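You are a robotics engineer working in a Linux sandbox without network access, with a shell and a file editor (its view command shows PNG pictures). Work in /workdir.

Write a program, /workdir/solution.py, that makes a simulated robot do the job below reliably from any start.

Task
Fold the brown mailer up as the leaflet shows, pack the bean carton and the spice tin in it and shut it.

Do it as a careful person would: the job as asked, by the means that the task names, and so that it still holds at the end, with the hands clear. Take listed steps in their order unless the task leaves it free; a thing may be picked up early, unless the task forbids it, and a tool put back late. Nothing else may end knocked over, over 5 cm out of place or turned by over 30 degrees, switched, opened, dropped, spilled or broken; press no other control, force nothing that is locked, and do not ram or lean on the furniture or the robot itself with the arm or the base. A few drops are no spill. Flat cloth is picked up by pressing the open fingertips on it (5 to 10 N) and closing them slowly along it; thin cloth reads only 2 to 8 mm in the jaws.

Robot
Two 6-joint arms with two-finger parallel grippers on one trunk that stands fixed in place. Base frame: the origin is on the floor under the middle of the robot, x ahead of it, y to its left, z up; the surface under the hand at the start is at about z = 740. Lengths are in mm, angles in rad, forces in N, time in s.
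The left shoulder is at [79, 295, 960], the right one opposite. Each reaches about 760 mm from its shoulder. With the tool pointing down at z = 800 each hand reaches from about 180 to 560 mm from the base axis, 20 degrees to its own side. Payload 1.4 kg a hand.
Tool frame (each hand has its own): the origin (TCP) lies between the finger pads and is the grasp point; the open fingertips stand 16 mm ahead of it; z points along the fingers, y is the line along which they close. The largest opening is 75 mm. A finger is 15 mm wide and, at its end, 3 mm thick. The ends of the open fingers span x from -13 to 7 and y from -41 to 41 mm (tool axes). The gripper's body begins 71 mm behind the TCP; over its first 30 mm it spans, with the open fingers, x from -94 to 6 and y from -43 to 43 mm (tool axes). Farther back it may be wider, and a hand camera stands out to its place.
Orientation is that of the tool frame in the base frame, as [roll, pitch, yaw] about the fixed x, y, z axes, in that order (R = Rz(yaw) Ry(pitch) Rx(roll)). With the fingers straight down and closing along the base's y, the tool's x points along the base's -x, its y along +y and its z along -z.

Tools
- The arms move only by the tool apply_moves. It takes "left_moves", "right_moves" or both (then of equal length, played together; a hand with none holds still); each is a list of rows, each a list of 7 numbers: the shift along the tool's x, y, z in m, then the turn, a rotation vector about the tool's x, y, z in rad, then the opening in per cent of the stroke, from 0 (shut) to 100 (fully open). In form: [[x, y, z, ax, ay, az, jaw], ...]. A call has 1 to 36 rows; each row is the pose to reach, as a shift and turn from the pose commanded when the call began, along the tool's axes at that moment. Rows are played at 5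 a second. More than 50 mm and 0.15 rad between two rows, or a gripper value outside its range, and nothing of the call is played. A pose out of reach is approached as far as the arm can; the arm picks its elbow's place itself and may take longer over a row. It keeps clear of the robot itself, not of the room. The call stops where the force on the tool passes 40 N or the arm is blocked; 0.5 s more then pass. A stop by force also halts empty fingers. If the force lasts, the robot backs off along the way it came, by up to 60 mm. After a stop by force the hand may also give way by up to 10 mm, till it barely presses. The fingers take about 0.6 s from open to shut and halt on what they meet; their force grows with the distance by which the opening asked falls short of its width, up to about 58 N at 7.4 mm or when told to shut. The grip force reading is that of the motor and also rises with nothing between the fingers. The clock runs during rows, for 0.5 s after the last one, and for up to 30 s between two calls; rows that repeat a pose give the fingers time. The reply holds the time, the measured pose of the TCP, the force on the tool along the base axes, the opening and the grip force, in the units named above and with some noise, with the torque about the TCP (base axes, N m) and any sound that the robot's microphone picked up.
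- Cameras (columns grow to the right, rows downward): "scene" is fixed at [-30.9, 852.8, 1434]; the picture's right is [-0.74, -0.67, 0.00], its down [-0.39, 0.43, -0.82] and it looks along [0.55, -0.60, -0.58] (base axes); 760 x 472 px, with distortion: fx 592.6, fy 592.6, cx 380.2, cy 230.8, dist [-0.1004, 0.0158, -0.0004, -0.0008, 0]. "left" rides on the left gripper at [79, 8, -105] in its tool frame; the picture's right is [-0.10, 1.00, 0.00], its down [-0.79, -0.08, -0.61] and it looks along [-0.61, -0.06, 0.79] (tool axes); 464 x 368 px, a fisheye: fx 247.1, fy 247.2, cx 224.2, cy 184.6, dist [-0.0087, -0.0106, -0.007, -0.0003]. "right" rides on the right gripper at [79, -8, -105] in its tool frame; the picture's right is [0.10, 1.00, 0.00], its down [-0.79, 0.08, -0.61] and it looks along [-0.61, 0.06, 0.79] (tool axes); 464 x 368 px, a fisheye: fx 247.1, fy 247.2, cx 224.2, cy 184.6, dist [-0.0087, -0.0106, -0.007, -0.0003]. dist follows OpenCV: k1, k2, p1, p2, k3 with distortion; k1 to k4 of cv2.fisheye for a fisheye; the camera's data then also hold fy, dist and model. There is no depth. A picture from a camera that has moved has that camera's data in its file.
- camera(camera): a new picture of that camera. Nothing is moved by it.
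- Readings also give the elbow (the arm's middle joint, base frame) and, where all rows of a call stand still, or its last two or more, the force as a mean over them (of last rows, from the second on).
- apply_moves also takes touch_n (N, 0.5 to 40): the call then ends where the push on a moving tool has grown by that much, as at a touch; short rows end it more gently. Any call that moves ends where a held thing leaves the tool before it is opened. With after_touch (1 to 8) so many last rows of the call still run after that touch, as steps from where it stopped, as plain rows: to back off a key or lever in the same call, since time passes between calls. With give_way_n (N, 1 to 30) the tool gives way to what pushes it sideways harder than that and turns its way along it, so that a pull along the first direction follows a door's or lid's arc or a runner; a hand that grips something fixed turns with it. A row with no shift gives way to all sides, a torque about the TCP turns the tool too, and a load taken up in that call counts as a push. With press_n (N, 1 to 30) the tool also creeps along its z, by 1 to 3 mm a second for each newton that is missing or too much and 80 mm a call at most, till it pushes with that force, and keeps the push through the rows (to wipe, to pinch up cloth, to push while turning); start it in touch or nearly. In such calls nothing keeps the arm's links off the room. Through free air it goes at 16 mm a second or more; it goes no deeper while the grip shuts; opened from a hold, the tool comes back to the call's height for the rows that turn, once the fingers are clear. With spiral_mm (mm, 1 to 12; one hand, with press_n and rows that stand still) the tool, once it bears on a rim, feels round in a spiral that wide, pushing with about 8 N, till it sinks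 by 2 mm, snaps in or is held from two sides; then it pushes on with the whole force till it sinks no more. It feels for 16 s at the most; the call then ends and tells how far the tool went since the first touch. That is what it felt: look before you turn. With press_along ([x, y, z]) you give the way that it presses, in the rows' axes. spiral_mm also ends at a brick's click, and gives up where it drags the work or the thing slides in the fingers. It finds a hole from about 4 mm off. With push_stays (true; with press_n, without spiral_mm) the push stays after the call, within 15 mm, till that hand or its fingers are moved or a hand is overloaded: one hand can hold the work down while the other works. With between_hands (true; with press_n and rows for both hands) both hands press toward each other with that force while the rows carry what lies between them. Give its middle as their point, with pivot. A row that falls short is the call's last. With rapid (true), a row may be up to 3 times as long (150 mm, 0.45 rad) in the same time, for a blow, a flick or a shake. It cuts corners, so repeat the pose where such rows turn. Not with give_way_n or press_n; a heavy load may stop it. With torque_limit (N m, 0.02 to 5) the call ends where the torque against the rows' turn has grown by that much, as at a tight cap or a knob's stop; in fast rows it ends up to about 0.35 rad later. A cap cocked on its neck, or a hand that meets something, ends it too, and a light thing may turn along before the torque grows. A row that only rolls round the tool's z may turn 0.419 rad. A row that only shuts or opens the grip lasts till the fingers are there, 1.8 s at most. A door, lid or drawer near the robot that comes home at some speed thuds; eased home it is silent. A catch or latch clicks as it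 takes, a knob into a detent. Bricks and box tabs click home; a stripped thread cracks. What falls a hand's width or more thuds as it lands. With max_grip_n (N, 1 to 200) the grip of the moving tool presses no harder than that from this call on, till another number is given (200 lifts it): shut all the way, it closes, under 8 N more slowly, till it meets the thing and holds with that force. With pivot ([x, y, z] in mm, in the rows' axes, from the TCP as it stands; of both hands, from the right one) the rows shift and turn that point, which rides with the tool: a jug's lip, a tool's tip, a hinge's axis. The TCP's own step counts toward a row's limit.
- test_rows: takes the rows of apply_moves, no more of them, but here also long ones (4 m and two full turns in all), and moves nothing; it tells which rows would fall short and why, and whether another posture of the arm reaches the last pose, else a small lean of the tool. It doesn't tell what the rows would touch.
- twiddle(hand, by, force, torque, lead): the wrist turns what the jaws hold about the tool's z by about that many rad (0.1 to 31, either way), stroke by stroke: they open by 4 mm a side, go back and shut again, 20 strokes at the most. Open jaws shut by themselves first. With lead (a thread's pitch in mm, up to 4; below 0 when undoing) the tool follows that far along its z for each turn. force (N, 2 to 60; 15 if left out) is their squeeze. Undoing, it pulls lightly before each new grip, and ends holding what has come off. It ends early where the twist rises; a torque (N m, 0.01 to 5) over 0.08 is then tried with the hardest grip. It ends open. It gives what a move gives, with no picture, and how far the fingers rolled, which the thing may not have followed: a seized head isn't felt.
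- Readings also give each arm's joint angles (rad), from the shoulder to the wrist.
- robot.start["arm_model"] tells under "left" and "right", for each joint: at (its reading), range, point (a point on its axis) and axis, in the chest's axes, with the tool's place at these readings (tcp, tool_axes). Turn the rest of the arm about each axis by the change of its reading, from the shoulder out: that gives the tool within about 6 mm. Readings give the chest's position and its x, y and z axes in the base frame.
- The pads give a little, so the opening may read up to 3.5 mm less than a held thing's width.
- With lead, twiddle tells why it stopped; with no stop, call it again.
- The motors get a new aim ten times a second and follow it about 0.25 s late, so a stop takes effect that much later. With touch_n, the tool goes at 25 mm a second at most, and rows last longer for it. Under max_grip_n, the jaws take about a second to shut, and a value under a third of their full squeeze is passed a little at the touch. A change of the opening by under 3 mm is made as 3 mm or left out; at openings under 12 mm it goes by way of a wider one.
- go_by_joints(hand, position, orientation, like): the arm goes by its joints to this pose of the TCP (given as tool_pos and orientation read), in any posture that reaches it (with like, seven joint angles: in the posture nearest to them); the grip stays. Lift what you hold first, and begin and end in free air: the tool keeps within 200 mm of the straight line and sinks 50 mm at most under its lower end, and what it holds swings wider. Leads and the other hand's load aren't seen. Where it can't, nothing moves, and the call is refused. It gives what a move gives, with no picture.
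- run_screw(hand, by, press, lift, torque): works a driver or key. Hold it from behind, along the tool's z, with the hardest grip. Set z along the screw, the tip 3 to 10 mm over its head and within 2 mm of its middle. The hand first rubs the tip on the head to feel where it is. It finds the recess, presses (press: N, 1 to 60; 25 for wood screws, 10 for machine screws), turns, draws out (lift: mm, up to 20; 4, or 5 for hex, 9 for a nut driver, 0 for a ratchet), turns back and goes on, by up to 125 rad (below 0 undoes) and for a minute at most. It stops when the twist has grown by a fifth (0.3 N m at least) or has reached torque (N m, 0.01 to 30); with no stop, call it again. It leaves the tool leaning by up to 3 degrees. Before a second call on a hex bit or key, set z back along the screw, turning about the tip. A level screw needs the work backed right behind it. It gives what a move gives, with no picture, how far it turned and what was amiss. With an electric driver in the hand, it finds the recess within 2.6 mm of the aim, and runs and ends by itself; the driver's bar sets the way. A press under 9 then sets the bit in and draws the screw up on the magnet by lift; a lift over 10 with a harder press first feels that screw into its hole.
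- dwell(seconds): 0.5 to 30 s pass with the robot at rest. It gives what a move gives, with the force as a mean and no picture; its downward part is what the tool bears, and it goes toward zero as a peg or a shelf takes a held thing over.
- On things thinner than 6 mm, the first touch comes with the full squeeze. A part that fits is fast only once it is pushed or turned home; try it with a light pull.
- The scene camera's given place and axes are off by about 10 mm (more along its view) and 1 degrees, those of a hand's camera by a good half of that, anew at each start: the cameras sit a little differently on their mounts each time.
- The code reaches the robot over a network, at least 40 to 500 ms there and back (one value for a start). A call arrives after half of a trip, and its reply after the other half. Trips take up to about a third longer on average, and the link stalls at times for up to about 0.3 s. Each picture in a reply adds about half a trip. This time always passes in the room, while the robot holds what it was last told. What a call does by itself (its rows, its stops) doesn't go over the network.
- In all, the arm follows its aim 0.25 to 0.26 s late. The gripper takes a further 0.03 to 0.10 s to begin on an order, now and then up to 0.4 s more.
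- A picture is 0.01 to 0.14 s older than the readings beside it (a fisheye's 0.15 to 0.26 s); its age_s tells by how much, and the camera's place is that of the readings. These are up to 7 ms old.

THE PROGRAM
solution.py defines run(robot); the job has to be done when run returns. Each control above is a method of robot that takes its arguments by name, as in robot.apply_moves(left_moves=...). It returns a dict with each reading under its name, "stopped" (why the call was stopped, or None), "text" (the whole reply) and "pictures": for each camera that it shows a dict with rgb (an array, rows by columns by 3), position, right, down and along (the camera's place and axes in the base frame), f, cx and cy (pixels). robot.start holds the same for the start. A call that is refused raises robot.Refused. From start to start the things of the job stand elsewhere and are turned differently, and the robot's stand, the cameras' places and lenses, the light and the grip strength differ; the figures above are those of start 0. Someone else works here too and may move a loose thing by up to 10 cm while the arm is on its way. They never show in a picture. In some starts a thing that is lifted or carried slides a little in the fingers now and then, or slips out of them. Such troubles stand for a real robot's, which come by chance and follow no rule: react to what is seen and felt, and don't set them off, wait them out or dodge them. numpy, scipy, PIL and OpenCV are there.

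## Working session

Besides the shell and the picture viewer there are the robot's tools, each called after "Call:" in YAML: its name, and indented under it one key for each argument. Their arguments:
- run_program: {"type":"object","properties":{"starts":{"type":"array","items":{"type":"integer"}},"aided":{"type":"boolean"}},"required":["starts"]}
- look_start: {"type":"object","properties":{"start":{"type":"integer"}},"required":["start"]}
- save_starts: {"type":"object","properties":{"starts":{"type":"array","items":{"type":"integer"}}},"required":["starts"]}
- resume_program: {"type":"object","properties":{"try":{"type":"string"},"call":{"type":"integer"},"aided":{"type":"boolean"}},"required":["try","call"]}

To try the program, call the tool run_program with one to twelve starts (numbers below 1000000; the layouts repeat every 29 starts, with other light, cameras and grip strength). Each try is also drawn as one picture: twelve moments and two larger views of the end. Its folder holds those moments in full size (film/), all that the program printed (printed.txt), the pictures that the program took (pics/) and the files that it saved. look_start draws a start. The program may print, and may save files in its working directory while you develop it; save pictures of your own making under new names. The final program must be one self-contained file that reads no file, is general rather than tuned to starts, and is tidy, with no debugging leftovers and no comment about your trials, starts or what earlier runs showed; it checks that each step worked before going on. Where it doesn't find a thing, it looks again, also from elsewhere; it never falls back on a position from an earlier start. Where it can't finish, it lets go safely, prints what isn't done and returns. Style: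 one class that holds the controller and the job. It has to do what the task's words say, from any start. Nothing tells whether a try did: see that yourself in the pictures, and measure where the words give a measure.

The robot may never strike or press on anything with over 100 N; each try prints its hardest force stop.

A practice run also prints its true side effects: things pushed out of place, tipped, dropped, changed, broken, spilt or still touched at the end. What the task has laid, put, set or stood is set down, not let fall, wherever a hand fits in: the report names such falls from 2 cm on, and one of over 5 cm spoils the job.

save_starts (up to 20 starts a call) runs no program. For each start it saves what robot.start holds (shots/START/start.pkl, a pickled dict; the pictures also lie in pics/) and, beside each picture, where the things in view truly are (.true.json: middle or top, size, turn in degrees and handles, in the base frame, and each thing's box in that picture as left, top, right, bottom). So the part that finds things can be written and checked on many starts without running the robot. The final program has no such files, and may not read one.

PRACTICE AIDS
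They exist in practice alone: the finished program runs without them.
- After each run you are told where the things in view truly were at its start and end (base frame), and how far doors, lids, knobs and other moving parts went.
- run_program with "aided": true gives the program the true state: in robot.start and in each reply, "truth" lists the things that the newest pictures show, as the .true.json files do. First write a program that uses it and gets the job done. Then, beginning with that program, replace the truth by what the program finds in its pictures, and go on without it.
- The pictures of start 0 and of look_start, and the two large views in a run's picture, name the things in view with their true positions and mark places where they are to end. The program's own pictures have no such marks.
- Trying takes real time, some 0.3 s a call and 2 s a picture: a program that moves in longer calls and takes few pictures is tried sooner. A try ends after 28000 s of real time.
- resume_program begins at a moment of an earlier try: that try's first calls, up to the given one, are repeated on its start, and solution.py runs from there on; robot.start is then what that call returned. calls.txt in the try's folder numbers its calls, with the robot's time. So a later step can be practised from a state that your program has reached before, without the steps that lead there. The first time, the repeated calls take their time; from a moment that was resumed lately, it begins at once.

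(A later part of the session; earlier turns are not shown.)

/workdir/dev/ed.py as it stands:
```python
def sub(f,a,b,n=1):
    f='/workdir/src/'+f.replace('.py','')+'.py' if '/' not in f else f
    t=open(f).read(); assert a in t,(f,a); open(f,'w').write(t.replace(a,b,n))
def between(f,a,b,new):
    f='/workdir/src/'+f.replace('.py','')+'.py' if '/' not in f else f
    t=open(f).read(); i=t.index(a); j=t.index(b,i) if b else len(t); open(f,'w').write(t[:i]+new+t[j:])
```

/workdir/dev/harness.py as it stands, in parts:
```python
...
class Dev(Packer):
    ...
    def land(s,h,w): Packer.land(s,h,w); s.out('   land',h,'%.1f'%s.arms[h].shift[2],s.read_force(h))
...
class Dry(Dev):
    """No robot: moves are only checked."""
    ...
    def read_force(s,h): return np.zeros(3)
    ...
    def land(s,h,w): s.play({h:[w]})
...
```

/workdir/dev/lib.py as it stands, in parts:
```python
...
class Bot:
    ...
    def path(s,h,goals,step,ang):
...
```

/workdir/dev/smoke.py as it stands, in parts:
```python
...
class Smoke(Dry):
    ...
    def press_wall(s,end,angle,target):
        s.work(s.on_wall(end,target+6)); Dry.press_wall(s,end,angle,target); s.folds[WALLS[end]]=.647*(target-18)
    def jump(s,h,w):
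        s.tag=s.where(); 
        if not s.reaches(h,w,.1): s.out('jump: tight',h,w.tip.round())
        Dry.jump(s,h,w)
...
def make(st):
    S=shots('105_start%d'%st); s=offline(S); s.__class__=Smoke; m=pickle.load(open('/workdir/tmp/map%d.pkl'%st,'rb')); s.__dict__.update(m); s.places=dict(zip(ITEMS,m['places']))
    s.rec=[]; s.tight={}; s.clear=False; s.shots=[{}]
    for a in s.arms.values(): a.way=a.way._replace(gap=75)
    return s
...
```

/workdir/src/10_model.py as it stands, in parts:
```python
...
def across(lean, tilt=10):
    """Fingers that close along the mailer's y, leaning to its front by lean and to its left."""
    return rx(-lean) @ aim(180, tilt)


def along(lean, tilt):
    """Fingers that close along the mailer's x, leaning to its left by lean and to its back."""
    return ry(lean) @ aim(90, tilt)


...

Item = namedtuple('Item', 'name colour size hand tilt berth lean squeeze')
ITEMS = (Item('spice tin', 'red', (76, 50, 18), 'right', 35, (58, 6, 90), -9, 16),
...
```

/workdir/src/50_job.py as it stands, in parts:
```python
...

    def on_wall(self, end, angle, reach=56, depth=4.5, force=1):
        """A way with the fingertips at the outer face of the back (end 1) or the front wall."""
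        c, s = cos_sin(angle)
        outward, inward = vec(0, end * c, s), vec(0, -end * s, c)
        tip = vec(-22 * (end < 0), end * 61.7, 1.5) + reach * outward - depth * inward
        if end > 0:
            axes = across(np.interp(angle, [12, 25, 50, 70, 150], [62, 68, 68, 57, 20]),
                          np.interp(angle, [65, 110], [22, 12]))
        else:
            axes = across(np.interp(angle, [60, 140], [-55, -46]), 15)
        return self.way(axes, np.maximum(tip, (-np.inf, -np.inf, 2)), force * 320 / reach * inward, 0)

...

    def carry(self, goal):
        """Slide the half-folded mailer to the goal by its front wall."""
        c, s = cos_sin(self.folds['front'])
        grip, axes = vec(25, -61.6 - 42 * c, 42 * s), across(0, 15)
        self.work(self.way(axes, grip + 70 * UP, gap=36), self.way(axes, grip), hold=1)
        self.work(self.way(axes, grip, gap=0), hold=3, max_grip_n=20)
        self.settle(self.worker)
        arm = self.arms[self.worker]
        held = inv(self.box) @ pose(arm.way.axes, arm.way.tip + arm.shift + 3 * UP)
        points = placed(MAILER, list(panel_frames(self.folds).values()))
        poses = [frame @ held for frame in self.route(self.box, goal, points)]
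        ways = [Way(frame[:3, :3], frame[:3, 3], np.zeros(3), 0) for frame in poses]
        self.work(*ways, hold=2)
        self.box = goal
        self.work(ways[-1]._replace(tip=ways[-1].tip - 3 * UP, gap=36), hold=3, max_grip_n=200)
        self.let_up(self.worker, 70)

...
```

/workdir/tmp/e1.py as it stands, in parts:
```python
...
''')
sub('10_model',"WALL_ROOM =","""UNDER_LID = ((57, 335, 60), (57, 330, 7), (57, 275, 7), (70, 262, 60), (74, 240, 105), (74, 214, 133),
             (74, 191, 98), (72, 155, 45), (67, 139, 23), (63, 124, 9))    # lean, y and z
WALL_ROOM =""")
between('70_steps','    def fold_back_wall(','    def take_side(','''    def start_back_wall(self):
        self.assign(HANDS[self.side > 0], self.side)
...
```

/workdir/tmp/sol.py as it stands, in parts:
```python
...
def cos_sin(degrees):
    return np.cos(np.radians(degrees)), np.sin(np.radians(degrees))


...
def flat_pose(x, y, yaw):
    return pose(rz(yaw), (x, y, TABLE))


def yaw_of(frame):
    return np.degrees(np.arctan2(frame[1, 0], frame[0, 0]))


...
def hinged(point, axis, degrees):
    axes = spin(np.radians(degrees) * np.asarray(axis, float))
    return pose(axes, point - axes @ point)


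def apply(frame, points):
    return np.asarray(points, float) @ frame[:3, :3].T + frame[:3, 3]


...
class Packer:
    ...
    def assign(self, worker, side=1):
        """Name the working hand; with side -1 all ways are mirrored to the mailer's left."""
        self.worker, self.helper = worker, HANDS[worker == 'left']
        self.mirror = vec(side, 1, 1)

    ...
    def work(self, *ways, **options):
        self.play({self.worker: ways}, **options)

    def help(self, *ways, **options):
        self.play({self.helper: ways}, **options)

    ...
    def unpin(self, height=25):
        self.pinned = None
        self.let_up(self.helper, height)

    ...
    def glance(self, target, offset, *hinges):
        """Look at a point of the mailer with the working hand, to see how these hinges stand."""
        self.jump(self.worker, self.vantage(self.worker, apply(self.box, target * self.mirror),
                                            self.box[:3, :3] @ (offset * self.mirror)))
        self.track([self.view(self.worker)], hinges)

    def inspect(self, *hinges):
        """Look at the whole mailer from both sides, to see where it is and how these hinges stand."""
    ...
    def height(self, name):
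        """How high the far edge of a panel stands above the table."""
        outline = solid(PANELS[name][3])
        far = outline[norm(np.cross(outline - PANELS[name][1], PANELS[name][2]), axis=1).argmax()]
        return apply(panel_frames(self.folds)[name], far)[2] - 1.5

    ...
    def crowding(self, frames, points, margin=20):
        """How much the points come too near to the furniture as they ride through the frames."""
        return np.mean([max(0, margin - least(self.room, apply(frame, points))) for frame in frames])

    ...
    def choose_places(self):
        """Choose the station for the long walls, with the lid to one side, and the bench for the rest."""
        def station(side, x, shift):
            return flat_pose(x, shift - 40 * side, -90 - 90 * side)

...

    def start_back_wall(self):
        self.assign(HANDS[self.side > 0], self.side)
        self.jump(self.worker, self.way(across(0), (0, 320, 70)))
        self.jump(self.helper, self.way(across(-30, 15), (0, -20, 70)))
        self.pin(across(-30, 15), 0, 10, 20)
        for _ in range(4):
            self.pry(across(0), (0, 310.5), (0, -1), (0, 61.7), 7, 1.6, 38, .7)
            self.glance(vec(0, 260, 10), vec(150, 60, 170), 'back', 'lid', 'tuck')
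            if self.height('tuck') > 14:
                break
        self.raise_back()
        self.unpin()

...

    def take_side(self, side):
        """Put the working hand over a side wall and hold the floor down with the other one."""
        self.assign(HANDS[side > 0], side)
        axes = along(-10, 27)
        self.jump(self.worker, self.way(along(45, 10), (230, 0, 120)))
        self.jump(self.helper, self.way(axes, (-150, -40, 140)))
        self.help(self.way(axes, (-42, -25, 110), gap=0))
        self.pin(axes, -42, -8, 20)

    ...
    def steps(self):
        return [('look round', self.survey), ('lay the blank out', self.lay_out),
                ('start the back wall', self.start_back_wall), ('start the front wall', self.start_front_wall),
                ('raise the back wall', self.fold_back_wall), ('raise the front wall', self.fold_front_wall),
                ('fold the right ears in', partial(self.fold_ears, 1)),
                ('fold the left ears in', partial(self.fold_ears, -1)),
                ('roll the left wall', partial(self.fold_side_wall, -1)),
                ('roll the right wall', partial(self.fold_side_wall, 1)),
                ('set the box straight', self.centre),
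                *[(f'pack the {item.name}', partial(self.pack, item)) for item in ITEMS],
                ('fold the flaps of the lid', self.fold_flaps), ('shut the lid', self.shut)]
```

```bash
cd /workdir; cat dev/harness.py mk.sh dev/smoke.py dev/ed.py dev/data.py dev/mont.py; cat tmp/job.py; cat dev/box.py dev/coll.py; cat tmp/low.py
```

```text
import sys,os,glob,pickle,inspect,copy
sys.path.insert(0,'/workdir/dev')
SRC=''.join(open(f).read()+('' if f.endswith(('30_motion.py',)) or int(os.path.basename(f)[:2])>=30 else '\n\n') for f in sorted(glob.glob('/workdir/src/[0-9]*.py')))
open('sol.py','w').write(SRC)
exec(compile(SRC,'sol.py','exec'))
np.set_printoptions(precision=1,suppress=True,linewidth=160)
import lib,cal,box as BX
np.set_printoptions(precision=0,suppress=True,linewidth=160)
NAMES={'front wall':'front','back wall':'back','lid':'lid','tuck flap':'tuck'}
for s_,S_ in (('right',1),('left',-1)):
    for a_,c_ in (('front ear',)*2,('back ear',)*2,('lid wing','wing'),('outer wall','outer'),('wall top','ridge'),('inner wall','inner')): NAMES[s_+' '+a_]=(c_,S_)
SHORT={k:(k if isinstance(k,str) else {'front ear':'fear','back ear':'bear','ridge':'top'}.get(k[0],k[0])+'RL'[k[1]<0]) for k in HINGES}
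def tfolds(truth): return {NAMES[n]:t['now'] for n,t in truth.items() if n in NAMES}
def tbox(truth): t=truth['brown mailer']; return flat_pose(*t['centre'][:2],t['yaw'])
class Dev(Packer):
    aided=True; verbose=False; clear=True
    def __init__(s,robot):
        Packer.__init__(s,robot); s.n=0; s.truth={}; s.boot(); s.note(robot.start)
    def boot(s): s.states={}; s.shots=[]; s.trace=open('trace.txt','w'); s.warned=set()
    def note(s,r):
        for t in r.get('truth',[]) or []: s.truth[t['name'].replace('brown mailer ','')]=t
    def snap(s):
        d={k:v for k,v in s.__dict__.items() if k not in('robot','states','shots','trace','warned','table','room','rec')}; d['reply']={k:v for k,v in s.reply.items() if k!='pictures'}
        s.states[s.n]=pickle.dumps(d)
    def save(s): s.snap(); s.states['maps']=(s.table,s.room); pickle.dump(s.states,open('states.pkl','wb')); pickle.dump(s.shots,open('shots.pkl','wb')); s.trace.flush()
    def out(s,*a,show=False):
        print(*a,file=s.trace)
        if show or s.verbose: print(*a)
    def call(s,control,**kw):
        s.n+=1; r=Packer.call(s,control,**kw); s.note(r)
        extra=[l[:130] for l in r['text'].split('\n') if l and not l.startswith(('t:','left_','right_','chest','left joints','right joints','stops so far','hardest press','left picture','right picture','picture'))]
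        if extra and control!='camera': s.out('  [%d]'%s.n,extra)
        return r
    def where(s):
        for f in inspect.stack(0)[2:]:
            if f.function not in('play','work','help','jump','land','bear_down','let_up'): return '%s:%d'%(f.function,f.lineno)
    def status(s,tag='',hands=None,show=False):
        o='[%d] %s'%(s.n,tag)
        for h in ([s.worker] if hands is None else hands): o+=' %s(%.0f %.0f %.1f) F(%.0f %.0f %.0f)'%(h[0],*s.tip(h),*(s.box[:3,:3].T@s.read_force(h)*s.mirror))+(' g%.1f/%.0f'%(s.read_gap(h),s.reply[h+'_grip_force']) if s.read_gap(h)>1 else '')
        if 'brown mailer' in s.truth:
            m=s.truth['brown mailer']; b=' | %d %d %d %d%s '%(*m['centre'],m['yaw'],' tilt %s'%m['tilt'] if m['tilt'] else ''); o+=b if show or b!=getattr(s,'lastb',0) else ' | '; s.lastb=b
            f=tfolds(s.truth); old=getattr(s,'shown',{}); o+=' '.join('%s=%.0f'%(SHORT[k],a) for k,a in f.items() if abs(a-old.get(k,0))>(1.5 if not show else -1) and (not show or abs(a)>1))
            s.shown={k:a if abs(a-old.get(k,0))>1.5 else old.get(k,0) for k,a in f.items()}
        s.out(o,show=show)
    def check(s):
        if not(s.clear and 'brown mailer' in s.truth): return
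        ang={SHORT[k]:a for k,a in tfolds(s.truth).items()}; M=tbox(s.truth)
        for h in HANDS:
            for m in BX.check(h,inv(M)@s.tool_pose(h),s.read_gap(h)/.75,ang,M,lim=5,q0=s.read_joints(h)).split(' | '):
                if m and not m.startswith(('tip','fing')) and (h,m) not in s.warned: s.warned.add((h,m)); s.out('     !',h,m)
        g=BX.gap(s.tool_pose('left'),s.tool_pose('right'))
        if -500<g<8: s.out('     ! GAP',g)
    def command(s,arm,way):
        r=Packer.command(s,arm,way); s.rec.append((HANDS[arm is s.arms['right']],arm.q.copy(),way.gap,arm.shift)); return r
    def pathcheck(s,f0,qs,M):
        import coll
        f1=tfolds(s.truth) if s.aided else s.folds; worst={}
        ang={SHORT[k]:a for k,a in f0.items()}; moving={SHORT[k] for k in f0 if abs(f0[k]-f1.get(k,0))>6}
        for n,(p,*_) in BX.PAN.items():
            if p in moving: moving.add(n)
        for i,(h,q,gap,sh) in enumerate(s.rec):
            qs[h]=q; G=inv(M)@pose(origin=sh)@forward(s.arms[h],q)[0]
            g=coll.gapq(qs['left'],qs['right'])
            if g<12 and g<worst.get('GAP',(99,))[0]: worst['GAP']=(g,apply(G,TIP))
            for m in BX.check(h,G,gap/.75,ang,M,lim=4,q0=q).split(' | '):
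                if not m or m.startswith(('tip','fing','UNR')) or m.split()[0].split('-')[-1] in moving: continue
                k,v=m.rsplit(' ',1); k=h[0]+' '+k
                if float(v)<worst.get(k,(999,))[0]: worst[k]=(float(v),apply(G,TIP))
        worst={k:v for k,v in worst.items() if (k,round(v[0])) not in getattr(s,'said',())}; s.said=getattr(s,'said',set())|{(k,round(v[0])) for k,v in worst.items()}
        if worst: s.out('     !',' '.join('%s %.0f@%s'%(k,v,str(p.round()).replace('. ',' ').replace('  ',' ')) for k,(v,p) in worst.items()))
    def play(s,ways,**kw):
        s.snap(); s.rec=[]; f0=dict(tfolds(s.truth) if s.aided else s.folds); qs={h:s.arms[h].q for h in HANDS}
        M=tbox(s.truth) if s.aided else s.box
        try: Packer.play(s,ways,**kw)
        finally:
            if inspect.stack(0)[1].function!='land':
                s.status(s.where(),list(ways))
                if s.clear: s.pathcheck(f0,qs,M)
            s.rec=[]
    def jump(s,h,w): s.snap(); s.rec=[]; Packer.jump(s,h,w)
    def land(s,h,w): Packer.land(s,h,w); s.out('   land',h,'%.1f'%s.arms[h].shift[2],s.read_force(h))
    def picture(s,c):
        s.snap(); s.n+=1; r=s.robot.camera(camera=c); s.note(r); p=r['pictures'][c]
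        s.shots.append(dict(n=s.n,cam=c,pic=p,truth=copy.deepcopy(s.truth),state=s.states[s.n-1])); return p
    pic=picture
    def tpark(s,name,h,to):
        t=s.truth[name]; c=vec(*t['centre'][:2],743); rad=np.degrees(np.arctan2(c[1]-(300 if h=='left' else -300),c[0]-60))
        R=aim((t['yaw']-rad+90)%180-90+rad,15); W=lambda p,z,g=None: Way(R,vec(p[0],p[1],z),np.zeros(3),g)
        s.jump(h,W(c,800)); s.play({h:[W(c,790,75),W(c,745)]},hold=2); s.play({h:[W(c,745,0)]},hold=3,max_grip_n=12)
        s.play({h:[W(c,790),W(to,790),W(to,750)]},hold=1); s.play({h:[W(to,744)]},step=4,hold=1); s.play({h:[W(to,744,75)]},hold=2,max_grip_n=200); s.play({h:[W(to,830)]})
    def away(s,h): s.jump(h,Way(aim(20 if h=='right' else -20,0),vec(320,300 if h=='left' else -300,880),np.zeros(3),None))
    def peek(s):
        s.box=s.toff@tbox(s.truth); s.folds.update(tfolds(s.truth))
    def calibrate(s,views):
        r=Packer.calibrate(s,views)
        if s.aided: s.toff=s.box@inv(tbox(s.truth))
        return r
    def track(s,views,hinges):
        s.shots[-1]['track']=(len(views),hinges)
        s.peek(); s.status('track',[])
    def do(s,a=0,b=99):
        for i,(name,step) in list(enumerate(s.steps()))[a:b]:
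            s.snap(); s.out('== %d %s [%d]'%(i,name,s.n)); s.stage=i; s.marks=getattr(s,'marks',[])+['%d:%d'%(i,s.n)]; step()
def resume(robot,run,n):
    st=pickle.load(open(glob.glob('/workdir/runs/%s*/states.pkl'%run)[0],'rb')); s=Dev.__new__(Dev); s.__dict__.update(pickle.loads(st[n])); s.robot=robot; s.boot(); s.table,s.room=st['maps']; s.rec=[]; return s
def guard(s,f):
    try: f(s)
    except Snag as e: s.out('SNAG',e,show=True); import traceback; print([(x.name,x.lineno) for x in traceback.extract_tb(e.__traceback__)][3:])
    except Exception as e:
        import traceback; print('CRASH',repr(e)[:200],[(x.name,x.lineno) for x in traceback.extract_tb(e.__traceback__)][2:])
    finally: s.status('end',[],show=True); print(*getattr(s,'marks',[])); s.save()

class Dry(Dev):
    """No robot: moves are only checked."""
    aided=False
    def call(s,c,**k): s.n+=1; return dict(stopped=None,text='')
    def snap(s): pass
    def status(s,tag='',*a,**k): s.tag=tag
    def out(s,*a,**k): print(s.tag,*a)
    def tool_pose(s,h): a=s.arms[h]; return pose(origin=a.shift)@forward(a,a.q)[0]
    def read_force(s,h): return np.zeros(3)
    def settle(s,h): pass
    def land(s,h,w): s.play({h:[w]})
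    def bear_down(s,h,w,p): s.play({h:[w]}); return p
def dry(run,n,box=None,**folds):
    st=pickle.load(open(glob.glob('/workdir/runs/%s*/states.pkl'%run)[0],'rb')); s=Dry.__new__(Dry); s.__dict__.update(pickle.loads(st[n])); s.tag=''
    s.folds.update(tfolds(s.truth)); s.box=tbox(s.truth) if box is None else flat_pose(*box)
    for k in HINGES:
        if SHORT[k] in folds: s.folds[k]=folds[SHORT[k]]
    return s
def clearance(s,h,way,skip=('base',),parts_skip=('tip',),**ang):
    """min distance hand-panels, (value,what); None if out of reach"""
    import coll
    q=inverse(s.arms[h],way)
    if q is None: return (-99,'unreach'),None
    a={SHORT[k]:v for k,v in s.folds.items()}; a.update(ang); G=inv(s.box)@forward(s.arms[h],q)[0]; C=coll.centres(h,q)
    parts={k:(apply(G,P),r) for k,(P,r) in BX.handpts((way.gap or 0)/.75).items() if k not in parts_skip}; parts['wrist']=(apply(inv(s.box),C[6:13]),coll.SP[6:13,4]-3)
    o=[((BX.pdist(apply(inv(F),P),BX.PAN[n][3])-r).min(),k+'-'+n) for n,F in BX.panels(a).items() if n not in skip for k,(P,r) in parts.items()]
    o+=[((C[7:,0]-coll.SP[7:,4]).min()-165,'trunk'),(np.degrees(np.abs(s.arms[h].limits.T-q).min())-5,'limit')]
    o+=[((parts[k][0][:,2]-parts[k][1]).min(),k+'-table') for k in ('body','cam','wrist')]
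    v=min(o); return (round(v[0]),v[1]),q
#!/bin/bash
# usage: mk.sh RUN CALL  -> solution.py from tmp/job.py
cd /workdir
(echo "import sys; sys.path.insert(0,'/workdir/dev')"; echo "from harness import *"; cat tmp/job.py; echo "def run(robot): guard(resume(robot,'$1',$2),job)") > solution.py
"""dry run of the whole job: smoke.py MAP [from to] ; checks reach, limits and clearances"""
import sys,time; sys.path.insert(0,'/workdir/dev')
from harness import *
from data import *
class Smoke(Dry):
    quiet=False
    def view(s,h): s.n+=2
    def locate(s,item,views): return s.places[item]
    def holds(s,item): return True
    def track(s,views,hinges):
        for k in hinges:
            if k=='front' and s.folds[k]<5: s.folds[k]=8
            if k=='tuck' and s.folds['back']<3: s.folds['lid']=10
            if k[0]=='outer' and s.folds[k]<3: s.folds[k]=5
    def read_gap(s,h): return s.arms[h].way.gap
    def read_joints(s,h): return s.arms[h].q-s.arms[h].bias
    def status(s,tag='',*a,**k): s.tag=tag
    def press_wall(s,end,angle,target):
        s.work(s.on_wall(end,target+6)); Dry.press_wall(s,end,angle,target); s.folds[WALLS[end]]=.647*(target-18)
    def jump(s,h,w):
        s.tag=s.where(); 
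        if not s.reaches(h,w,.1): s.out('jump: tight',h,w.tip.round())
        Dry.jump(s,h,w)
    def command(s,arm,way):
        r=Dry.command(s,arm,way)
        m=np.abs(arm.limits.T-arm.q).min(0); tr=((WRIST[:,:3]-TIP)@way.axes[0]+way.tip[0]-WRIST[:,3]).min()
        k=s.where2()
        if m.min()<.1: s.tight[k,'J%d'%(m.argmin()+1)]=min(s.tight.get((k,'J%d'%(m.argmin()+1)),99),round(np.degrees(m.min())))
        if tr<174: s.tight[k,'trunk']=min(s.tight.get((k,'trunk'),999),round(tr))
        return r
    def where2(s):
        f=sys._getframe(2)
        while f.f_code.co_name in('play','work','help','jump','land','bear_down','let_up','command'): f=f.f_back
        return '%s:%d'%(f.f_code.co_name,f.f_lineno)
def make(st):
    S=shots('105_start%d'%st); s=offline(S); s.__class__=Smoke; m=pickle.load(open('/workdir/tmp/map%d.pkl'%st,'rb')); s.__dict__.update(m); s.places=dict(zip(ITEMS,m['places']))
    s.rec=[]; s.tight={}; s.clear=False; s.shots=[{}]
    for a in s.arms.values(): a.way=a.way._replace(gap=75)
    return s
if __name__=='__main__':
  for st in sys.argv[1:]:
    if st=='c': continue
    s=make(int(st)); s.clear='c' in sys.argv
    for i,(name,step) in list(enumerate(s.steps()))[1:]:
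        try: step()
        except Snag as e:
            import traceback; print(st,name,'SNAG',e,[(x.name,x.lineno) for x in traceback.extract_tb(e.__traceback__)][1:-3]); s.pinned=None
            if i==5: s.box=s.bench
    print(st,'calls',s.n,' '.join('%s %s %d;'%(*k,v) for k,v in s.tight.items()))
def sub(f,a,b,n=1):
    f='/workdir/src/'+f.replace('.py','')+'.py' if '/' not in f else f
    t=open(f).read(); assert a in t,(f,a); open(f,'w').write(t.replace(a,b,n))
def between(f,a,b,new):
    f='/workdir/src/'+f.replace('.py','')+'.py' if '/' not in f else f
    t=open(f).read(); i=t.index(a); j=t.index(b,i) if b else len(t); open(f,'w').write(t[:i]+new+t[j:])
import glob,pickle
def shots(run):
    d=glob.glob('/workdir/runs/%s'%run)[0]; S=pickle.load(open(d+'/shots.pkl','rb'))
    for x in S: x['state']=pickle.loads(x['state'])
    return S
def offline(S,i=0):
    """a Dry controller with the state of shot i, and the views of all shots"""
    import harness as H, numpy as np
    s=H.Dry.__new__(H.Dry); s.__dict__.update(S[i]['state']); s.tag=''
    for a in s.arms.values():
        if not hasattr(a,'grey'): a.grey=np.zeros(3)
        if not hasattr(a,'lens'): p=S[0]['pic']; a.offset=np.zeros(3); a.lens=np.r_[p['f'],p['cx'],p['cy'],p['dist']]
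    return s
def view_of(s,x):
    import harness as H, numpy as np
    r=x['state']['reply']; h=x['cam']
    return s.develop(H.SimpleNamespace(hand=h,rgb=x['pic']['rgb'],q=np.array(r[h+'_joint angles'])[H.JOINTS],gap=r[h+'_finger_gap']))
import sys,cv2,glob,numpy as np
# mont.py run pattern scale cols [from] [to]
run,pat,sc,cols=sys.argv[1],sys.argv[2],float(sys.argv[3]),int(sys.argv[4])
d=glob.glob('/workdir/runs/%s*'%run)[0]
fs=sorted(f for p in pat.split(',') for f in glob.glob(d+'/'+p))
a=int(sys.argv[5]) if len(sys.argv)>5 else 0; z=int(sys.argv[6]) if len(sys.argv)>6 else None
fs=fs[a:z]; ims=[]
for f in fs:
    i=cv2.imread(f); i=cv2.resize(i,None,fx=sc,fy=sc,interpolation=cv2.INTER_CUBIC if sc>1 else cv2.INTER_AREA)
    if ('left' in f or 'right' in f) and '/pics/' in f: i=i[::-1,::-1].copy()
    cv2.putText(i,f.split('/')[-1][:-4],(5,18),0,.6,(0,0,255),2); ims.append(i)
H=max(i.shape[0] for i in ims);W=max(i.shape[1] for i in ims)
ims=[cv2.copyMakeBorder(i,0,H-i.shape[0],0,W-i.shape[1],0) for i in ims]
while len(ims)%cols: ims.append(ims[0]*0)
cv2.imwrite('/workdir/tmp/m.png',np.vstack([np.hstack(ims[i:i+cols]) for i in range(0,len(ims),cols)]))
def job(s):
    s.peek(); s.pin(across(0,15),0,-45,13)
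    def A(): f=tfolds(s.truth); return '%.1f/%.1f'%(f['back'],f['lid'])
    s.work(s.on_wall(1,20,90,force=0),s.on_wall(1,30,force=0))
    for t in (0,5,20,60):
        s.work(*[s.on_wall(1,a) for a in range(40,86,5)]); o=[A()]
        for k in range(int(np.ceil(t/30))): s.call('dwell',seconds=min(30,t))
        s.work(s.on_wall(1,70,force=.3),s.on_wall(1,25,70,force=0),hold=1); o+=[A()]
        s.call('dwell',seconds=10); o+=[A()]
        print(t,*o)
from coll import *
def mirror(P): return [(-x,y) for x,y in P[::-1]]
def both(P): return P+mirror(P)
# name: parent, point on hinge, axis, outline
PAN={'base':(None,None,None,both([(103.3,-61.6),(103.3,61.6)])),
 'front':('base',(0,-61.6),(-1,0),both([(10,-129),(100,-129),(100,-61.6)])),
 'back':('base',(0,61.7),(1,0),both([(100,61.7),(100,129.6)])),
 'lid':('back',(0,129.6),(1,0),both([(92,129.6),(92,249.3)])),
 'tuck':('lid',(0,249.3),(1,0),both([(86,249.3),(86,292),(81,304),(69,310.5)]))}
SIDE={'fear':('front',100,[(100,-128),(131,-125),(155.5,-112),(155.5,-67),(100,-66)]),
 'bear':('back',100,[(100,66),(155.5,67),(155.5,112),(131,125),(100,128)]),
 'wing':('lid',92,[(92,133),(110,140.5),(122,150),(133,162),(143,175),(149,185),(149,222),(92,243)]),
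 'outer':('base',103.3,[(103.3,-62),(171.3,-62),(171.3,62),(103.3,62)]),
 'top':('outer',171.3,[(171.3,-58.5),(178,-58.5),(178,58.5),(171.3,58.5)]),
 'inner':('top',178,[(178,-58.5),(242,-55.7),(242,-45),(245,-42),(245,-23),(242,-20),(242,20),(245,23),(245,42),(242,45),(242,55.7),(178,58.5)])}
for n,(p,x,P) in SIDE.items():
    for s,sg in (('R',1),('L',-1)): PAN[n+s]=(p+s if p in SIDE else p,(sg*x,0),(0,-sg),P if sg>0 else mirror(P))
def panels(ang):
    F={}
    for n,(p,h,a,P) in PAN.items():
        if p is None: F[n]=T(None,[0,0,1.5]); continue
        R=rv(A(*a,0)*np.radians(ang.get(n,0))); h=A(*h,0); F[n]=F[p]@T(R,h-R@h)
    return F
def pdist(P,poly):
    poly=np.array(poly,float); a=poly; b=np.roll(poly,-1,0); d=b-a; v=P[:,None,:2]-a
    t=np.clip((v*d).sum(-1)/(d*d).sum(-1),0,1); e=np.linalg.norm(v-t[...,None]*d,axis=-1).min(1)
    cr=((a[:,1]>P[:,None,1])!=(b[:,1]>P[:,None,1]))&(P[:,None,0]<a[:,0]+d[:,0]*(P[:,None,1]-a[:,1])/np.where(d[:,1]==0,1e-9,d[:,1]))
    return np.hypot(np.where(cr.sum(1)%2==1,0,e),P[:,2])-1.5
def handpts(jaw):
    g=jaw*.375; out={}; zs=np.arange(16,-57,-3.)
    xi=np.interp(-zs,[-16,-12,0,20,40,55],[3,-3.5,-15,-29,-46,-94]); th=np.interp(-zs,[-16,-11,0,10,20,40,56],[2.8,3.8,5.8,7.3,11,19.3,25])
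    P=[(x,s*(g+t),z) for z,x0,t0 in zip(zs,xi,th) for x in np.linspace(x0,6.5,int((6.5-x0)/4)+2) for s in (1,-1) for t in (0,t0)]
    P=np.array(P); out['tip']=(P[P[:,2]>4],0); out['fing']=(P[P[:,2]<=4],0)
    out['body']=(np.array([(x,y,z) for x in np.linspace(-94,6,15) for y in np.linspace(-43,43,13) for z in np.linspace(-71,-101,5) if x in(-94,6) or abs(y)==43 or z in(-71,-101)]),0)
    out['cam']=(np.array([(x,0,-120) for x in range(0,91,6)]),17); out['mot']=(np.array([(-44,0,z) for z in range(-110,-180,-10)]),30)
    return out
def check(h,G,jaw,ang,M,lim=12,q0=None):
    q,e=K[h].ik(M@G,q0)
    if e>.2: return 'UNREACH %.0f q%s'%(e,np.degrees(q).round(0))
    parts={k:(xf(G,P),r) for k,(P,r) in handpts(jaw).items()}; C=centres(h,q)
    parts['wrist']=(xf(inv(M),C[6:13]),SP[6:13,4]-3); o=[]
    for n,F in panels(ang).items():
        for k,(P,r) in parts.items():
            d=(pdist(xf(inv(F),P),PAN[n][3])-r).min()
            if d<(lim if k not in('tip','fing') else 5) : o.append('%s-%s %.0f'%(k,n,d))
    for k in ('body','cam','wrist'):
        P,r=parts[k]
        if (P[:,2]-r).min()<lim: o.append('%s-table %.0f'%(k,(P[:,2]-r).min()))
        W=xf(M,P); d=(np.hypot(np.maximum(W[:,0]-135,0),np.maximum(np.maximum(885-W[:,2],W[:,2]-925),0))-r).min()
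        if d<25: o.append('%s-shelf %.0f'%(k,d))
    xm=(C[7:,0]-SP[7:,4]).min()
    if xm<172: o.append('near-robot %.0f'%xm)
    m=np.degrees(np.minimum(q-K[h].rng[:,0],K[h].rng[:,1]-q))
    if m.min()<10: o.append('J%d lim %.0f'%(m.argmin()+1,m.min()))
    return ' | '.join(o)
from scipy.spatial import cKDTree
_gap=gap
def gap(L,R,M=np.eye(4),jl=0,jr=0):
    g=_gap(L,R,M)
    if g<-500: return g
    a,b=handpts(jl),handpts(jr)
    for P,r in a.values():
        t=cKDTree(xf(L,P))
        for Q,r2 in b.values(): g=min(g,t.query(xf(R,Q))[0].min()-r-r2-5)
    return round(g)
from lib import *
SP=np.load('/workdir/dev/spheres.npy'); FI=SP[:,0].astype(int)
_am=pickle.load(open('/workdir/shots/12/start.pkl','rb'))['arm_model']; K={h:Kin(_am[h]) for h in ('left','right')}
def frames(h,q):
    M,pt,ax=K[h].fk(q,links=True); sg=1 if h=='left' else -1
    F=[]
    for a,b_,y in ((1,2,ax[1]),(2,3,ax[2]),(3,4,ax[3])):
        x=unit(pt[b_]-pt[a]); y=unit(y-x*(x@y)); F.append(T(np.c_[x,y,np.cross(x,y)],pt[a]))
    z=M[:3,2]; x=unit(ax[4]-z*(z@ax[4])); F.append(T(np.c_[x,np.cross(z,x),z],pt[5]))
    F.append(M@np.diag([1,sg,1,1.])); return np.array(F)
def centres(h,q):
    F=frames(h,q)[FI]; return np.einsum('sij,sj->si',F[:,:3,:3],SP[:,1:4])+F[:,:3,3]
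def gapq(ql,qr):
    a,b=centres('left',ql),centres('right',qr)
    return (np.linalg.norm(a[:,None]-b[None],axis=-1)-SP[:,4,None]-SP[None,:,4]).min()
def gap(L,R,M=np.eye(4)):
    ql,e1=K['left'].ik(M@L); qr,e2=K['right'].ik(M@R)
    if e1>.2: return -1000
    if e2>.2: return -2000
    return round(gapq(ql,qr))
import sys; sys.path.insert(0,'/workdir/dev')
from harness import *
import coll
s=dry('107_start13',153); h='right'; s.assign('right',1)
def info(axes,tip,wall,box):
    s.box=box; w=s.way(axes,tip,gap=0); q=inverse(s.arms[h],w)
    if q is None: return 'unreach'
    G=inv(s.box)@forward(s.arms[h],q)[0]; C=apply(inv(s.box),coll.centres(h,q))
    parts={k:(apply(G,P),r) for k,(P,r) in BX.handpts(0).items()}; parts['wrist']=(C[6:13],coll.SP[6:13,4]-3)
    low=min((parts[k][0][:,2]-parts[k][1]).min() for k in ('body','cam','wrist','mot'))
    lim=np.degrees(np.abs(s.arms[h].limits.T-q).min(0))
    for lid in range(120,-1,-1):
        F=BX.panels(dict(back=wall,lid=lid))
        d=min(((BX.pdist(apply(inv(F[n]),P),BX.PAN[n][3])-r).min(),k) for n in('lid','tuck','wingR','wingL') for k,(P,r) in parts.items())
        if d[0]<1: break
    return 'lid %d %s low %.0f J%d %.0f trunk %.0f'%(lid,d[1],low,lim.argmin()+1,lim.min(),((WRIST[:,:3]-TIP)@w.axes[0]+w.tip[0]-WRIST[:,3]).min())
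for box in (flat_pose(405,-40,-180),flat_pose(385,-100,-180),flat_pose(405,30,-180)):
  print(box[:2,3])
  for lean,tilt in ((57,28),(60,28),(60,15),(62,20),(62,10),(70,20),(70,28),(75,28)):
    print(lean,tilt,'|',info(across(lean,tilt),vec(0,123,5),13,box),'|',info(across(lean,tilt),vec(0,135,15),13,box),'|',info(across(lean,tilt),vec(0,180,60),15,box),'|',info(across(lean,tilt),vec(0,270,60),10,box)[-25:])
```

```bash
cd /workdir/tmp; cat > st.py <<'E'
import sys; sys.path.insert(0,'/workdir/dev')
from smoke import *
for st in (1,4,34,7,42,15,17,21,24,26,27,16):
    s=make(st); s.choose_places()
    print(st,st%29,'side',s.side,s.station[:2,3],'bench',s.bench[:2,3],round(yaw_of(s.bench)),'edge',s.edge,'box',s.box[:2,3],round(yaw_of(s.box)),'crowd',round(s.crowding([s.station],MAILER.points)), 'crowd0',round(s.crowding([flat_pose(405,-40*s.side,-90-90*s.side)],MAILER.points)))
E
python3 st.py; ls /workdir/runs | tail -30; cat /workdir/runs/113*/trace.txt | cut -c1-170 | head -70
```

```text
1 1 side -1 [405. -35.] bench [435.   0.] -90 edge 184.0 box [ 498. -113.] 6 crowd 0 crowd0 27
4 4 side 1 [ 405. -100.] bench [430. -90.] -87 edge 144.0 box [308. -57.] -136 crowd 0 crowd0 32
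34 5 side 1 [405. -85.] bench [435.   0.] -90 edge 148.0 box [ 338. -138.] -113 crowd 0 crowd0 24
7 7 side -1 [395.  40.] bench [435.   0.] -90 edge 184.0 box [ 433. -119.] 38 crowd 0 crowd0 4
42 13 side 1 [405. -40.] bench [435.   0.] -90 edge 280.0 box [451. -58.] 146 crowd 0 crowd0 0
15 15 side 1 [405. -40.] bench [435.   0.] -90 edge 184.0 box [ 433. -170.] -79 crowd 0 crowd0 0
17 17 side 1 [405. -40.] bench [435.   0.] -90 edge 280.0 box [ 470. -206.] -112 crowd 0 crowd0 0
21 21 side 1 [405. -40.] bench [435.   0.] -87 edge 144.0 box [ 307. -118.] -77 crowd 0 crowd0 0
24 24 side 1 [405. -40.] bench [435.   0.] -90 edge 232.0 box [530. 114.] 140 crowd 0 crowd0 0
26 26 side 1 [405. -40.] bench [435.   0.] -90 edge 232.0 box [469. -80.] 156 crowd 0 crowd0 0
27 27 side 1 [405. -40.] bench [435.   0.] -90 edge 284.0 box [ 464. -163.] -89 crowd 0 crowd0 0
16 16 side 1 [405. -40.] bench [435.   0.] -90 edge 232.0 box [412.   1.] 154 crowd 0 crowd0 0
099_start12
100_start12
101_start12
102_start12
103_start12
105_start1
105_start15
105_start16
105_start17
105_start21
105_start24
105_start26
105_start27
105_start34
105_start4
105_start42
105_start7
106_start12
106_start13
106_start7
107_start12
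107_start13
107_start7
108_start13
109_start13
110_start13
111_start13
112_start13
113_start13
114_start13
== 2 start the back wall [128]
[131] pin:754 l(6 6 20.8) F(3 -1 1) | 
   land left 1.3 [-1.  1.  6.]
[137] pin:755 l(3 8 -1.1) F(1 -1 15) | 398 -46 741 178 
[138] pin:755 l(4 8 -1.9) F(2 -2 20) | 
[139] pry:1012 r(6 321 21.5) F(0 -0 2) | 
   land right -0.7 [-2.  1. 11.]
[145] pry:1014 r(1 315 1.6) F(0 4 -2) | 
[146] pry:1016 r(3 313 -1.2) F(-2 10 8) | 
[147] pry:1025 r(-2 237 146.1) F(2 2 -0) | lid=7
[148] pry:1027 r(2 321 158.0) F(-3 -1 -0) | 
[151] track | 
[153] raise_back:1073 r(4 124 6.9) F(0 2 1) | 398 -44 741 178 back=10 lid=42
[154] raise_back:1074 r(1 68 64.7) F(-0 3 -2) | back=83 lid=24
[155] raise_back:1077 r(-7 209 37.0) F(0 -1 -1) | back=36
[156] unpin:764 l(1 10 28.4) F(-0 0 -2) | 398 -45 741 178 
== 3 start the front wall [156]
[157] pin:754 l(2 -73 22.5) F(3 -2 1) | 
   land left 2.8 [-1.  1. 11.]
[164] pin:755 l(2 -76 1.8) F(2 -0 14) | 398 -45 742 178 
[165] pin:755 l(2 -76 2.4) F(-2 1 12) | 
[166] bend_front:1085 r(6 93 15.1) F(-1 1 -1) | 
     ! r body-lid -1@[ 2 93 18.]
  [167] ['the left forearm leant on something, up to 6 N']
[167] bend_front:1086 r(-6 17 136.2) F(0 10 1) | outerR=0 tuck=-11 back=111 lid=-6
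  [168] ['the left forearm leant on something, up to 5 N']
[168] bend_front:1087 r(-1 141 16.3) F(1 -0 2) | tuck=-1 back=52 lid=11
[169] unpin:764 l(-2 -75 31.3) F(-1 1 -1) | 
== 4 raise the back wall [169]
[170] fold_back_wall:1370 l(4 -41 42.6) F(-2 2 -2) | 
[171] pin:754 l(2 -38 17.0) F(0 -0 1) | 
   land left 1.4 [-2.  2.  6.]
[178] pin:755 l(3 -33 -0.3) F(-2 1 10) | 398 -45 741 178 
[179] pin:755 l(7 -35 -5.6) F(1 -0 23) | 
[180] crease_wall:1066 r(4 116 22.8) F(-0 2 2) | 
[181] crease_wall:1067 r(1 29 53.4) F(2 3 3) | back=122
[182] press_wall:1055 r(1 24 48.8) F(1 2 3) | back=129
  [183] ['the left forearm leant on something, up to 13 N']
[183] press_wall:1055 r(2 19 43.5) F(2 5 8) | back=135 lid=9
  [184] ['the left forearm leant on something, up to 31 N', 'hardest press of base, trunk or arm so far: 31 N']
[184] press_wall:1055 r(2 16 40.6) F(2 5 11) | 398 -44 742 178 bearR=-7 back=139 lid=4 bearL=-7
     ! l wrist-tuck -2@[ 4 -31  3.]
  [185] ['the left forearm leant on something, up to 29 N', 'hardest press of base, trunk or arm so far: 31 N']
[185] press_wall:1058 r(4 111 57.1) F(0 -0 2) | 398 -44 741 178 bearR=-1 back=76 lid=9 bearL=-1
  [186] ['hardest press of base, trunk or arm so far: 31 N']
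[186] crease_wall:1066 r(3 94 49.5) F(1 0 2) | 
  [187] ['hardest press of base, trunk or arm so far: 31 N']
[187] crease_wall:1067 r(1 28 51.0) F(2 2 3) | back=124
  [188] ['hardest press of base, trunk or arm so far: 31 N']
[188] press_wall:1055 r(1 22 46.4) F(1 2 3) | back=132
  [189] ['the left forearm leant on something, up to 24 N', 'hardest press of base, trunk or arm so far: 31 N']
[189] press_wall:1055 r(2 18 42.6) F(2 5 9) | bearR=-3 back=136 bearL=-3
  [190] ['the left forearm leant on something, up to 28 N', 'hardest press of base, trunk or arm so far: 31 N']
[190] press_wall:1055 r(2 15 39.4) F(2 6 10) | 398 -44 742 178 bearR=-11 back=140 lid=2 bearL=-11
     ! l wrist-tuck -3@[ 4 -30  3.]
  [191] ['the left forearm leant on something, up to 28 N', 'hardest press of base, trunk or arm so far: 31 N']
[191] press_wall:1058 r(-0 110 56.9) F(1 -1 2) | 398 -44 741 178 bearR=-1 back=79 lid=9 bearL=-1
  [192] ['hardest press of base, trunk or arm so far: 31 N']
[192] fold_back_wall:1374 r(-0 196 132.8) F(-3 1 0) | 
  [193] ['hardest press of base, trunk or arm so far: 31 N']
[193] unpin:764 l(1 -31 32.7) F(-2 1 -3) | 398 -44 770 179 tilt 8 outerR=-2
  [194] ['hardest press of base, trunk or arm so far: 31 N']
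[194] fold_back_wall:1376 l(-1 -173 69.0) F(-1 -1 -1) | 404 97 804 -179 tilt 16 back=77
  [195] ['hardest press of base, trunk or arm so far: 31 N']
  [196] ['hardest press of base, trunk or arm so far: 31 N']
  [198] ['hardest press of base, trunk or arm so far: 31 N']
  [199] ['hardest press of base, trunk or arm so far: 31 N']
[200] track | 302 111 983 125 tilt 57 outerR=-0 back=66
== 5 raise the front wall [200]
SNAG a pose is out of reach
```

```bash
cd /workdir/tmp; cat > e.py <<'E'
import sys; sys.path.insert(0,'/workdir/dev')
from ed import *
sub('10_model',"Item = namedtuple(","PIN = along(0, 38)      # the bulk of a hand that pins the floor thus faces the lid\n\nItem = namedtuple(")
between('50_job',"    def on_wall(","    def carry(",'''    def on_wall(self, end, angle, reach=58, depth=None, force=1):
        """A way with the fingertips at the outer face of the back (end 1) or the front wall."""
        c, s = cos_sin(angle)
        outward, inward = vec(0, end * c, s), vec(0, -end * s, c)
        depth = np.interp(angle, [70, 130], [4.5, 2]) if depth is None else depth
        tip = vec(28 * (end < 0), end * 61.7, 1.5) + reach * outward - depth * inward
        if end > 0:
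            axes = across(np.interp(angle, [12, 25, 50, 70, 136], [62, 66, 66, 58, 44]),
                          np.interp(angle, [65, 110], [22, 12]))
        else:
            axes = across(np.interp(angle, [60, 136], [-55, -46]), 15)
        load = 300 + (end > 0) * np.interp(angle, [105, 136], [0, 200])
        return self.way(axes, np.maximum(tip, (-np.inf, -np.inf, 2)), force * load / reach * inward, 0)

    def wall_angle(self, end):
        """The angle of a wall, as told by the fingertips that press on it."""
        _, y, z = self.tip(self.worker) - vec(0, end * 61.7, 1.5)
        return np.degrees(np.arctan2(z, end * y) - np.arcsin(2 / np.hypot(y, z)))

    def crease_wall(self, end, target):
        """Get behind a wall that stands off the table, and bend it well past upright."""
        rest = self.folds[WALLS[end]]
        start, angle = min(70, rest), target - 12
        self.work(self.on_wall(end, max(0, start - 12), 95, 12, 0), self.on_wall(end, start, 58, 14, 0), step=15)
        for angles in np.array_split(np.linspace(start, angle, 16), 4):
            self.work(*[self.on_wall(end, a, force=np.interp(a, [rest, 125], [.2, 1])) for a in angles], hold=1)
        for _ in range(8):
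            short = target - self.wall_angle(end)
            if short < 1.5 or norm(self.read_force(self.worker)) > 16:
                break
            angles = angle + np.linspace(0, min(7, short + 1), 4)[1:]
            self.work(*[self.on_wall(end, a) for a in angles], hold=1)
            angle = angles[-1]
        self.folds[WALLS[end]] = min(86, .647 * (self.wall_angle(end) - 18))
        self.work(*[self.on_wall(end, a, force=np.interp(a, [.6 * target, target], [0, .8]))
                    for a in np.arange(self.wall_angle(end), .55 * target, -10)],
                  self.on_wall(end, 70, 70, 25, 0))

    def bend_front(self, target):
        """Reach under the lid and tip the floor up, so that the pinned front wall takes a set."""
        def lifting(angle, force=0):
            swing = hinged(vec(0, -61.6, 1.5), (1, 0, 0), angle)
            return self.way(across(62, 22), apply(swing, (0, 116, -2)), force * swing[:3, 2])

        self.work(*[self.way(across(lean, 22), (0, y, z)) for lean, y, z in UNDER_LID], step=15)
        for angles in np.array_split(np.arange(5, target + 1, 5), 4):
            self.work(*[lifting(a, 2) for a in angles], hold=1)
        self.work(*[lifting(a) for a in range(target, 4, -10)])

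''')
between('70_steps',"    def start_back_wall(","    def take_side(",'''    def start_walls(self):
        """Bend the stiff creases of both long walls for the first time."""
        self.assign(HANDS[self.side > 0], self.side)
        self.jump(self.worker, self.way(across(0), (0, 320, 70)))
        self.jump(self.helper, self.way(PIN, (0, 0, 70)))
        self.pin(PIN, 0, 35, 18)
        for _ in range(4):
            self.pry(across(0), (0, 310.5), (0, -1), (0, 61.7), 7, 1.6, 38, .7)
            self.glance(vec(0, 260, 10), vec(150, 60, 170), 'back', 'lid', 'tuck')
            if self.height('tuck') > 14:
                break
        self.unpin()
        self.pin(PIN, 0, -74, 16)
        self.bend_front(55)
        self.unpin(40)
        self.pin(PIN, 0, 35, 18)
        self.work(*[self.on_wall(1, a, force=np.interp(a, [12, 25], [0, 1]))
                    for a in range(14, 75, 6)], hold=2)
        self.folds.update(front=18, back=30, lid=18)
        self.work(self.on_wall(1, 20, 85, force=0))
        self.unpin()

    def fold_back_wall(self):
        self.pin(PIN, 0, -40, 16)
        self.crease_wall(1, 136)
        self.crease_wall(1, 138)
        self.folds['lid'] = 3
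        self.work(self.way(across(50), (0, 150, 70)), self.way(across(30, 20), (0, 200, 130)))
        self.unpin(30)
        self.help(self.way(PIN, (0, -170, 70)))
        self.inspect('back', 'lid', 'tuck', 'front')

    def fold_front_wall(self):
        self.assign(HANDS[self.side < 0], self.side)
        axes = across(0, 15)
        self.jump(self.worker, self.way(across(-55, 15), (28, -180, 50)))
        self.jump(self.helper, self.way(across(0, 0), (170, 200, 150)))
        self.help(self.way(across(0, -10), (200, 0, 100)), self.way(axes, (50, 0, 40), gap=0))
        self.pin(axes, 50, 18, 16)
        self.land(self.worker, self.way(across(-55, 15), (28, -157, 0), gap=0))
        self.crease_wall(-1, 136)
        self.crease_wall(-1, 138)
        self.unpin(20)
        self.work(self.way(across(-35, 15), (28, -170, 90)))
        self.jump(self.worker, self.way(across(0, 15), (10, -320, 200)))
        self.help(self.way(axes, (50, 0, 30)), self.way(axes, (45, -10, 85)),
                  self.way(across(0, 15), (25, -70, 120)))
        self.glance(vec(0, -30, 30), vec(60, -270, 220), 'front')
        self.jump(self.worker, self.way(across(0, 15), (10, -320, 200)))
        self.assign(self.helper, self.side)
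        self.carry(self.bench)
        self.work(self.way(across(0, 15), (120, -70, 140)))
        self.inspect('front', 'back', 'lid')

''')
sub('70_steps',"""('start the back wall', self.start_back_wall), ('start the front wall', self.start_front_wall),""","""('start the long walls', self.start_walls),""")
sub('/workdir/dev/smoke.py',"""    def press_wall(s,end,angle,target):
        s.work(s.on_wall(end,target+6)); Dry.press_wall(s,end,angle,target); s.folds[WALLS[end]]=.647*(target-18)
""","")
sub('/workdir/dev/smoke.py',"if i==5:","if i==4:")
E
python3 e.py; python3 ../dev/smoke.py 15 7 4 34 1 2>&1 | cut -c1-400
```

```text
fold_front_wall:1380 jump: tight right [ 235. -240.  890.]
15 calls 425 fold_front_wall:1380 trunk 132; fold_front_wall:1381 trunk 127;
fold_front_wall:1380 jump: tight left [225. 240. 890.]
7 calls 420 fold_front_wall:1380 trunk 115; fold_front_wall:1381 trunk 111;
4 start the long walls SNAG a pose is out of reach [('start_walls', 1357), ('bend_front', 1077), ('work', 723), ('play', 74), ('play', 659)]
fold_front_wall:1380 jump: tight right [ 240. -319.  890.]
4 calls 421 bend_front:1077 J4 1; fold_front_wall:1380 trunk 139; fold_front_wall:1381 trunk 121;
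fold_front_wall:1380 jump: tight right [ 235. -285.  890.]
34 calls 422 fold_front_wall:1380 trunk 142; fold_front_wall:1381 trunk 138;
fold_front_wall:1380 jump: tight left [235. 165. 890.]
1 calls 406 fold_front_wall:1380 trunk 137; fold_front_wall:1381 trunk 132;
```

```bash
cd /workdir/tmp; cat > e.py <<'E'
import sys; sys.path.insert(0,'/workdir/dev')
from ed import *
sub('70_steps',"""        self.jump(self.helper, self.way(across(0, 0), (170, 200, 150)))
        self.help(self.way(across(0, -10), (200, 0, 100)), self.way(axes, (50, 0, 40), gap=0))
""","""        self.help(self.way(across(10, 35), (25, 170, 285)), self.way(across(0, 35), (25, -20, 285)),
                  self.way(axes, (40, -20, 120)), self.way(axes, (50, 0, 40), gap=0))
""")
sub('70_steps',"axes = across(0, 15)\n        self.jump(self.worker, self.way(across(-55","axes = across(0, 22)\n        self.jump(self.worker, self.way(across(-55")
E
python3 e.py; python3 ../dev/smoke.py 15 7 1 2>&1 | cut -c1-400;  python3 ../dev/smoke.py 15 c 2>&1 | cut -c1-250 | head -40
```

```text
15 calls 424 
7 calls 419 
1 calls 405 
slide:991      ! r near-robot 165@[ -23 -148  -0.]
slide:997      ! r near-robot 162@[122 137 60.]
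bend_front:1077      ! r body-lid -1@[ 0 139 23.] r body-tuck -1@[ 0 139 23.]
start_walls:1363      ! r cam-lid -6@[ 0 102 46.] r mot-lid -11@[ 0 102 46.] r cam-tuck -1@[ 0 102 46.] r mot-tuck -11@[ 0 102 46.] r wrist-tuck -16@[ 0 102 46.] r cam-wingR -10@[ 0 102 46.]
crease_wall:1056      ! r body-lid 2@[ 0 119 18.]
crease_wall:1058      ! r cam-wingR 3@[ 0 103 42.]
crease_wall:1058      ! r cam-lid -18@[ 0 88 53.] r mot-lid -28@[ 0 88 53.] r mot-tuck -31@[ 0 82 56.] r wrist-tuck -23@[ 0 99 46.] r cam-wingR -17@[ 0 93 50.] r cam-tuck -13@[ 0 88 53.]
crease_wall:1058      ! r cam-lid -1@[ 0 76 58.] r mot-lid -16@[ 0 76 58.] r cam-tuck -0@[ 0 76 58.] r mot-tuck -29@[ 0 76 58.] r wrist-tuck 2@[ 0 76 58.]
crease_wall:1058      ! r body-lid 4@[ 0 49 58.]
carry:1094      ! r cam-wingR -9@[ 51 -31 44.]
fold_ear:1109      ! r body-fearR 4@[ 62 -40 17.]
fold_ear:1109      ! l body-fearL 4@[-62 -40 17.]
roll_side:1142      ! l cam-front 3@[-100  28  9.] l body-fearL 2@[-100  28  9.] l cam-fearL 3@[-100  28  9.]
roll_side:1142      ! l cam-front -0@[-100  28  5.] l cam-fearL 1@[-100  28  5.]
roll_side:1142      ! l cam-front -2@[-100  28  2.] l body-fearL 1@[-100  28  2.] l cam-fearL -1@[-100  28  2.]
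roll_side:1142      ! l cam-front -4@[-100  28  -1.] l cam-fearL -3@[-100  28  -1.]
roll_side:1142      ! l cam-front -6@[-100  28  -4.] l cam-fearL -5@[-100  28  -4.]
pin:757      ! l body-topL 0@[-42 -8  3.] l body-innerL 1@[-42 -8  3.]
roll_side:1142      ! r body-fearR 3@[100 28  9.]
roll_side:1142      ! r body-fearR 1@[100 28  5.]
roll_side:1142      ! r cam-front 4@[100 28 -1.]
roll_side:1142      ! r cam-front 2@[100 28 -4.] r body-fearR 0@[100 28 -4.] r cam-fearR 2@[100 28 -4.]
fold_flap:1249      ! l body-wingL 2@[-74 54 121.]
fold_flap:1252      ! l body-wingL -1@[-68 48 120.]
fold_flaps:1463      ! l body-wingL -0@[-59 55 125.]
fold_flaps:1464      ! l body-wingL 3@[-70 59 134.]
fold_flap:1249      ! r body-wingR 2@[ 74 54 121.]
fold_flap:1252      ! r body-wingR -1@[ 68 48 120.]
leave_flap:1256      ! r body-wingR 1@[ 71 53 121.]
fold_flap:1249      ! r body-tuck 0@[ 30 48 169.]
fold_flap:1252      ! r body-tuck 1@[ 30 43 155.]
fold_flap:1252      ! r mot-tuck 3@[ 30 45 153.]
leave_flap:1257      ! r body-tuck 3@[ 30 45 177.]
leave_flap:1256      ! l body-wingL 1@[-71 53 121.]
shut_lid:1317      ! r body-tuck 2@[ 0 -19 109.]
15 calls 424 
```

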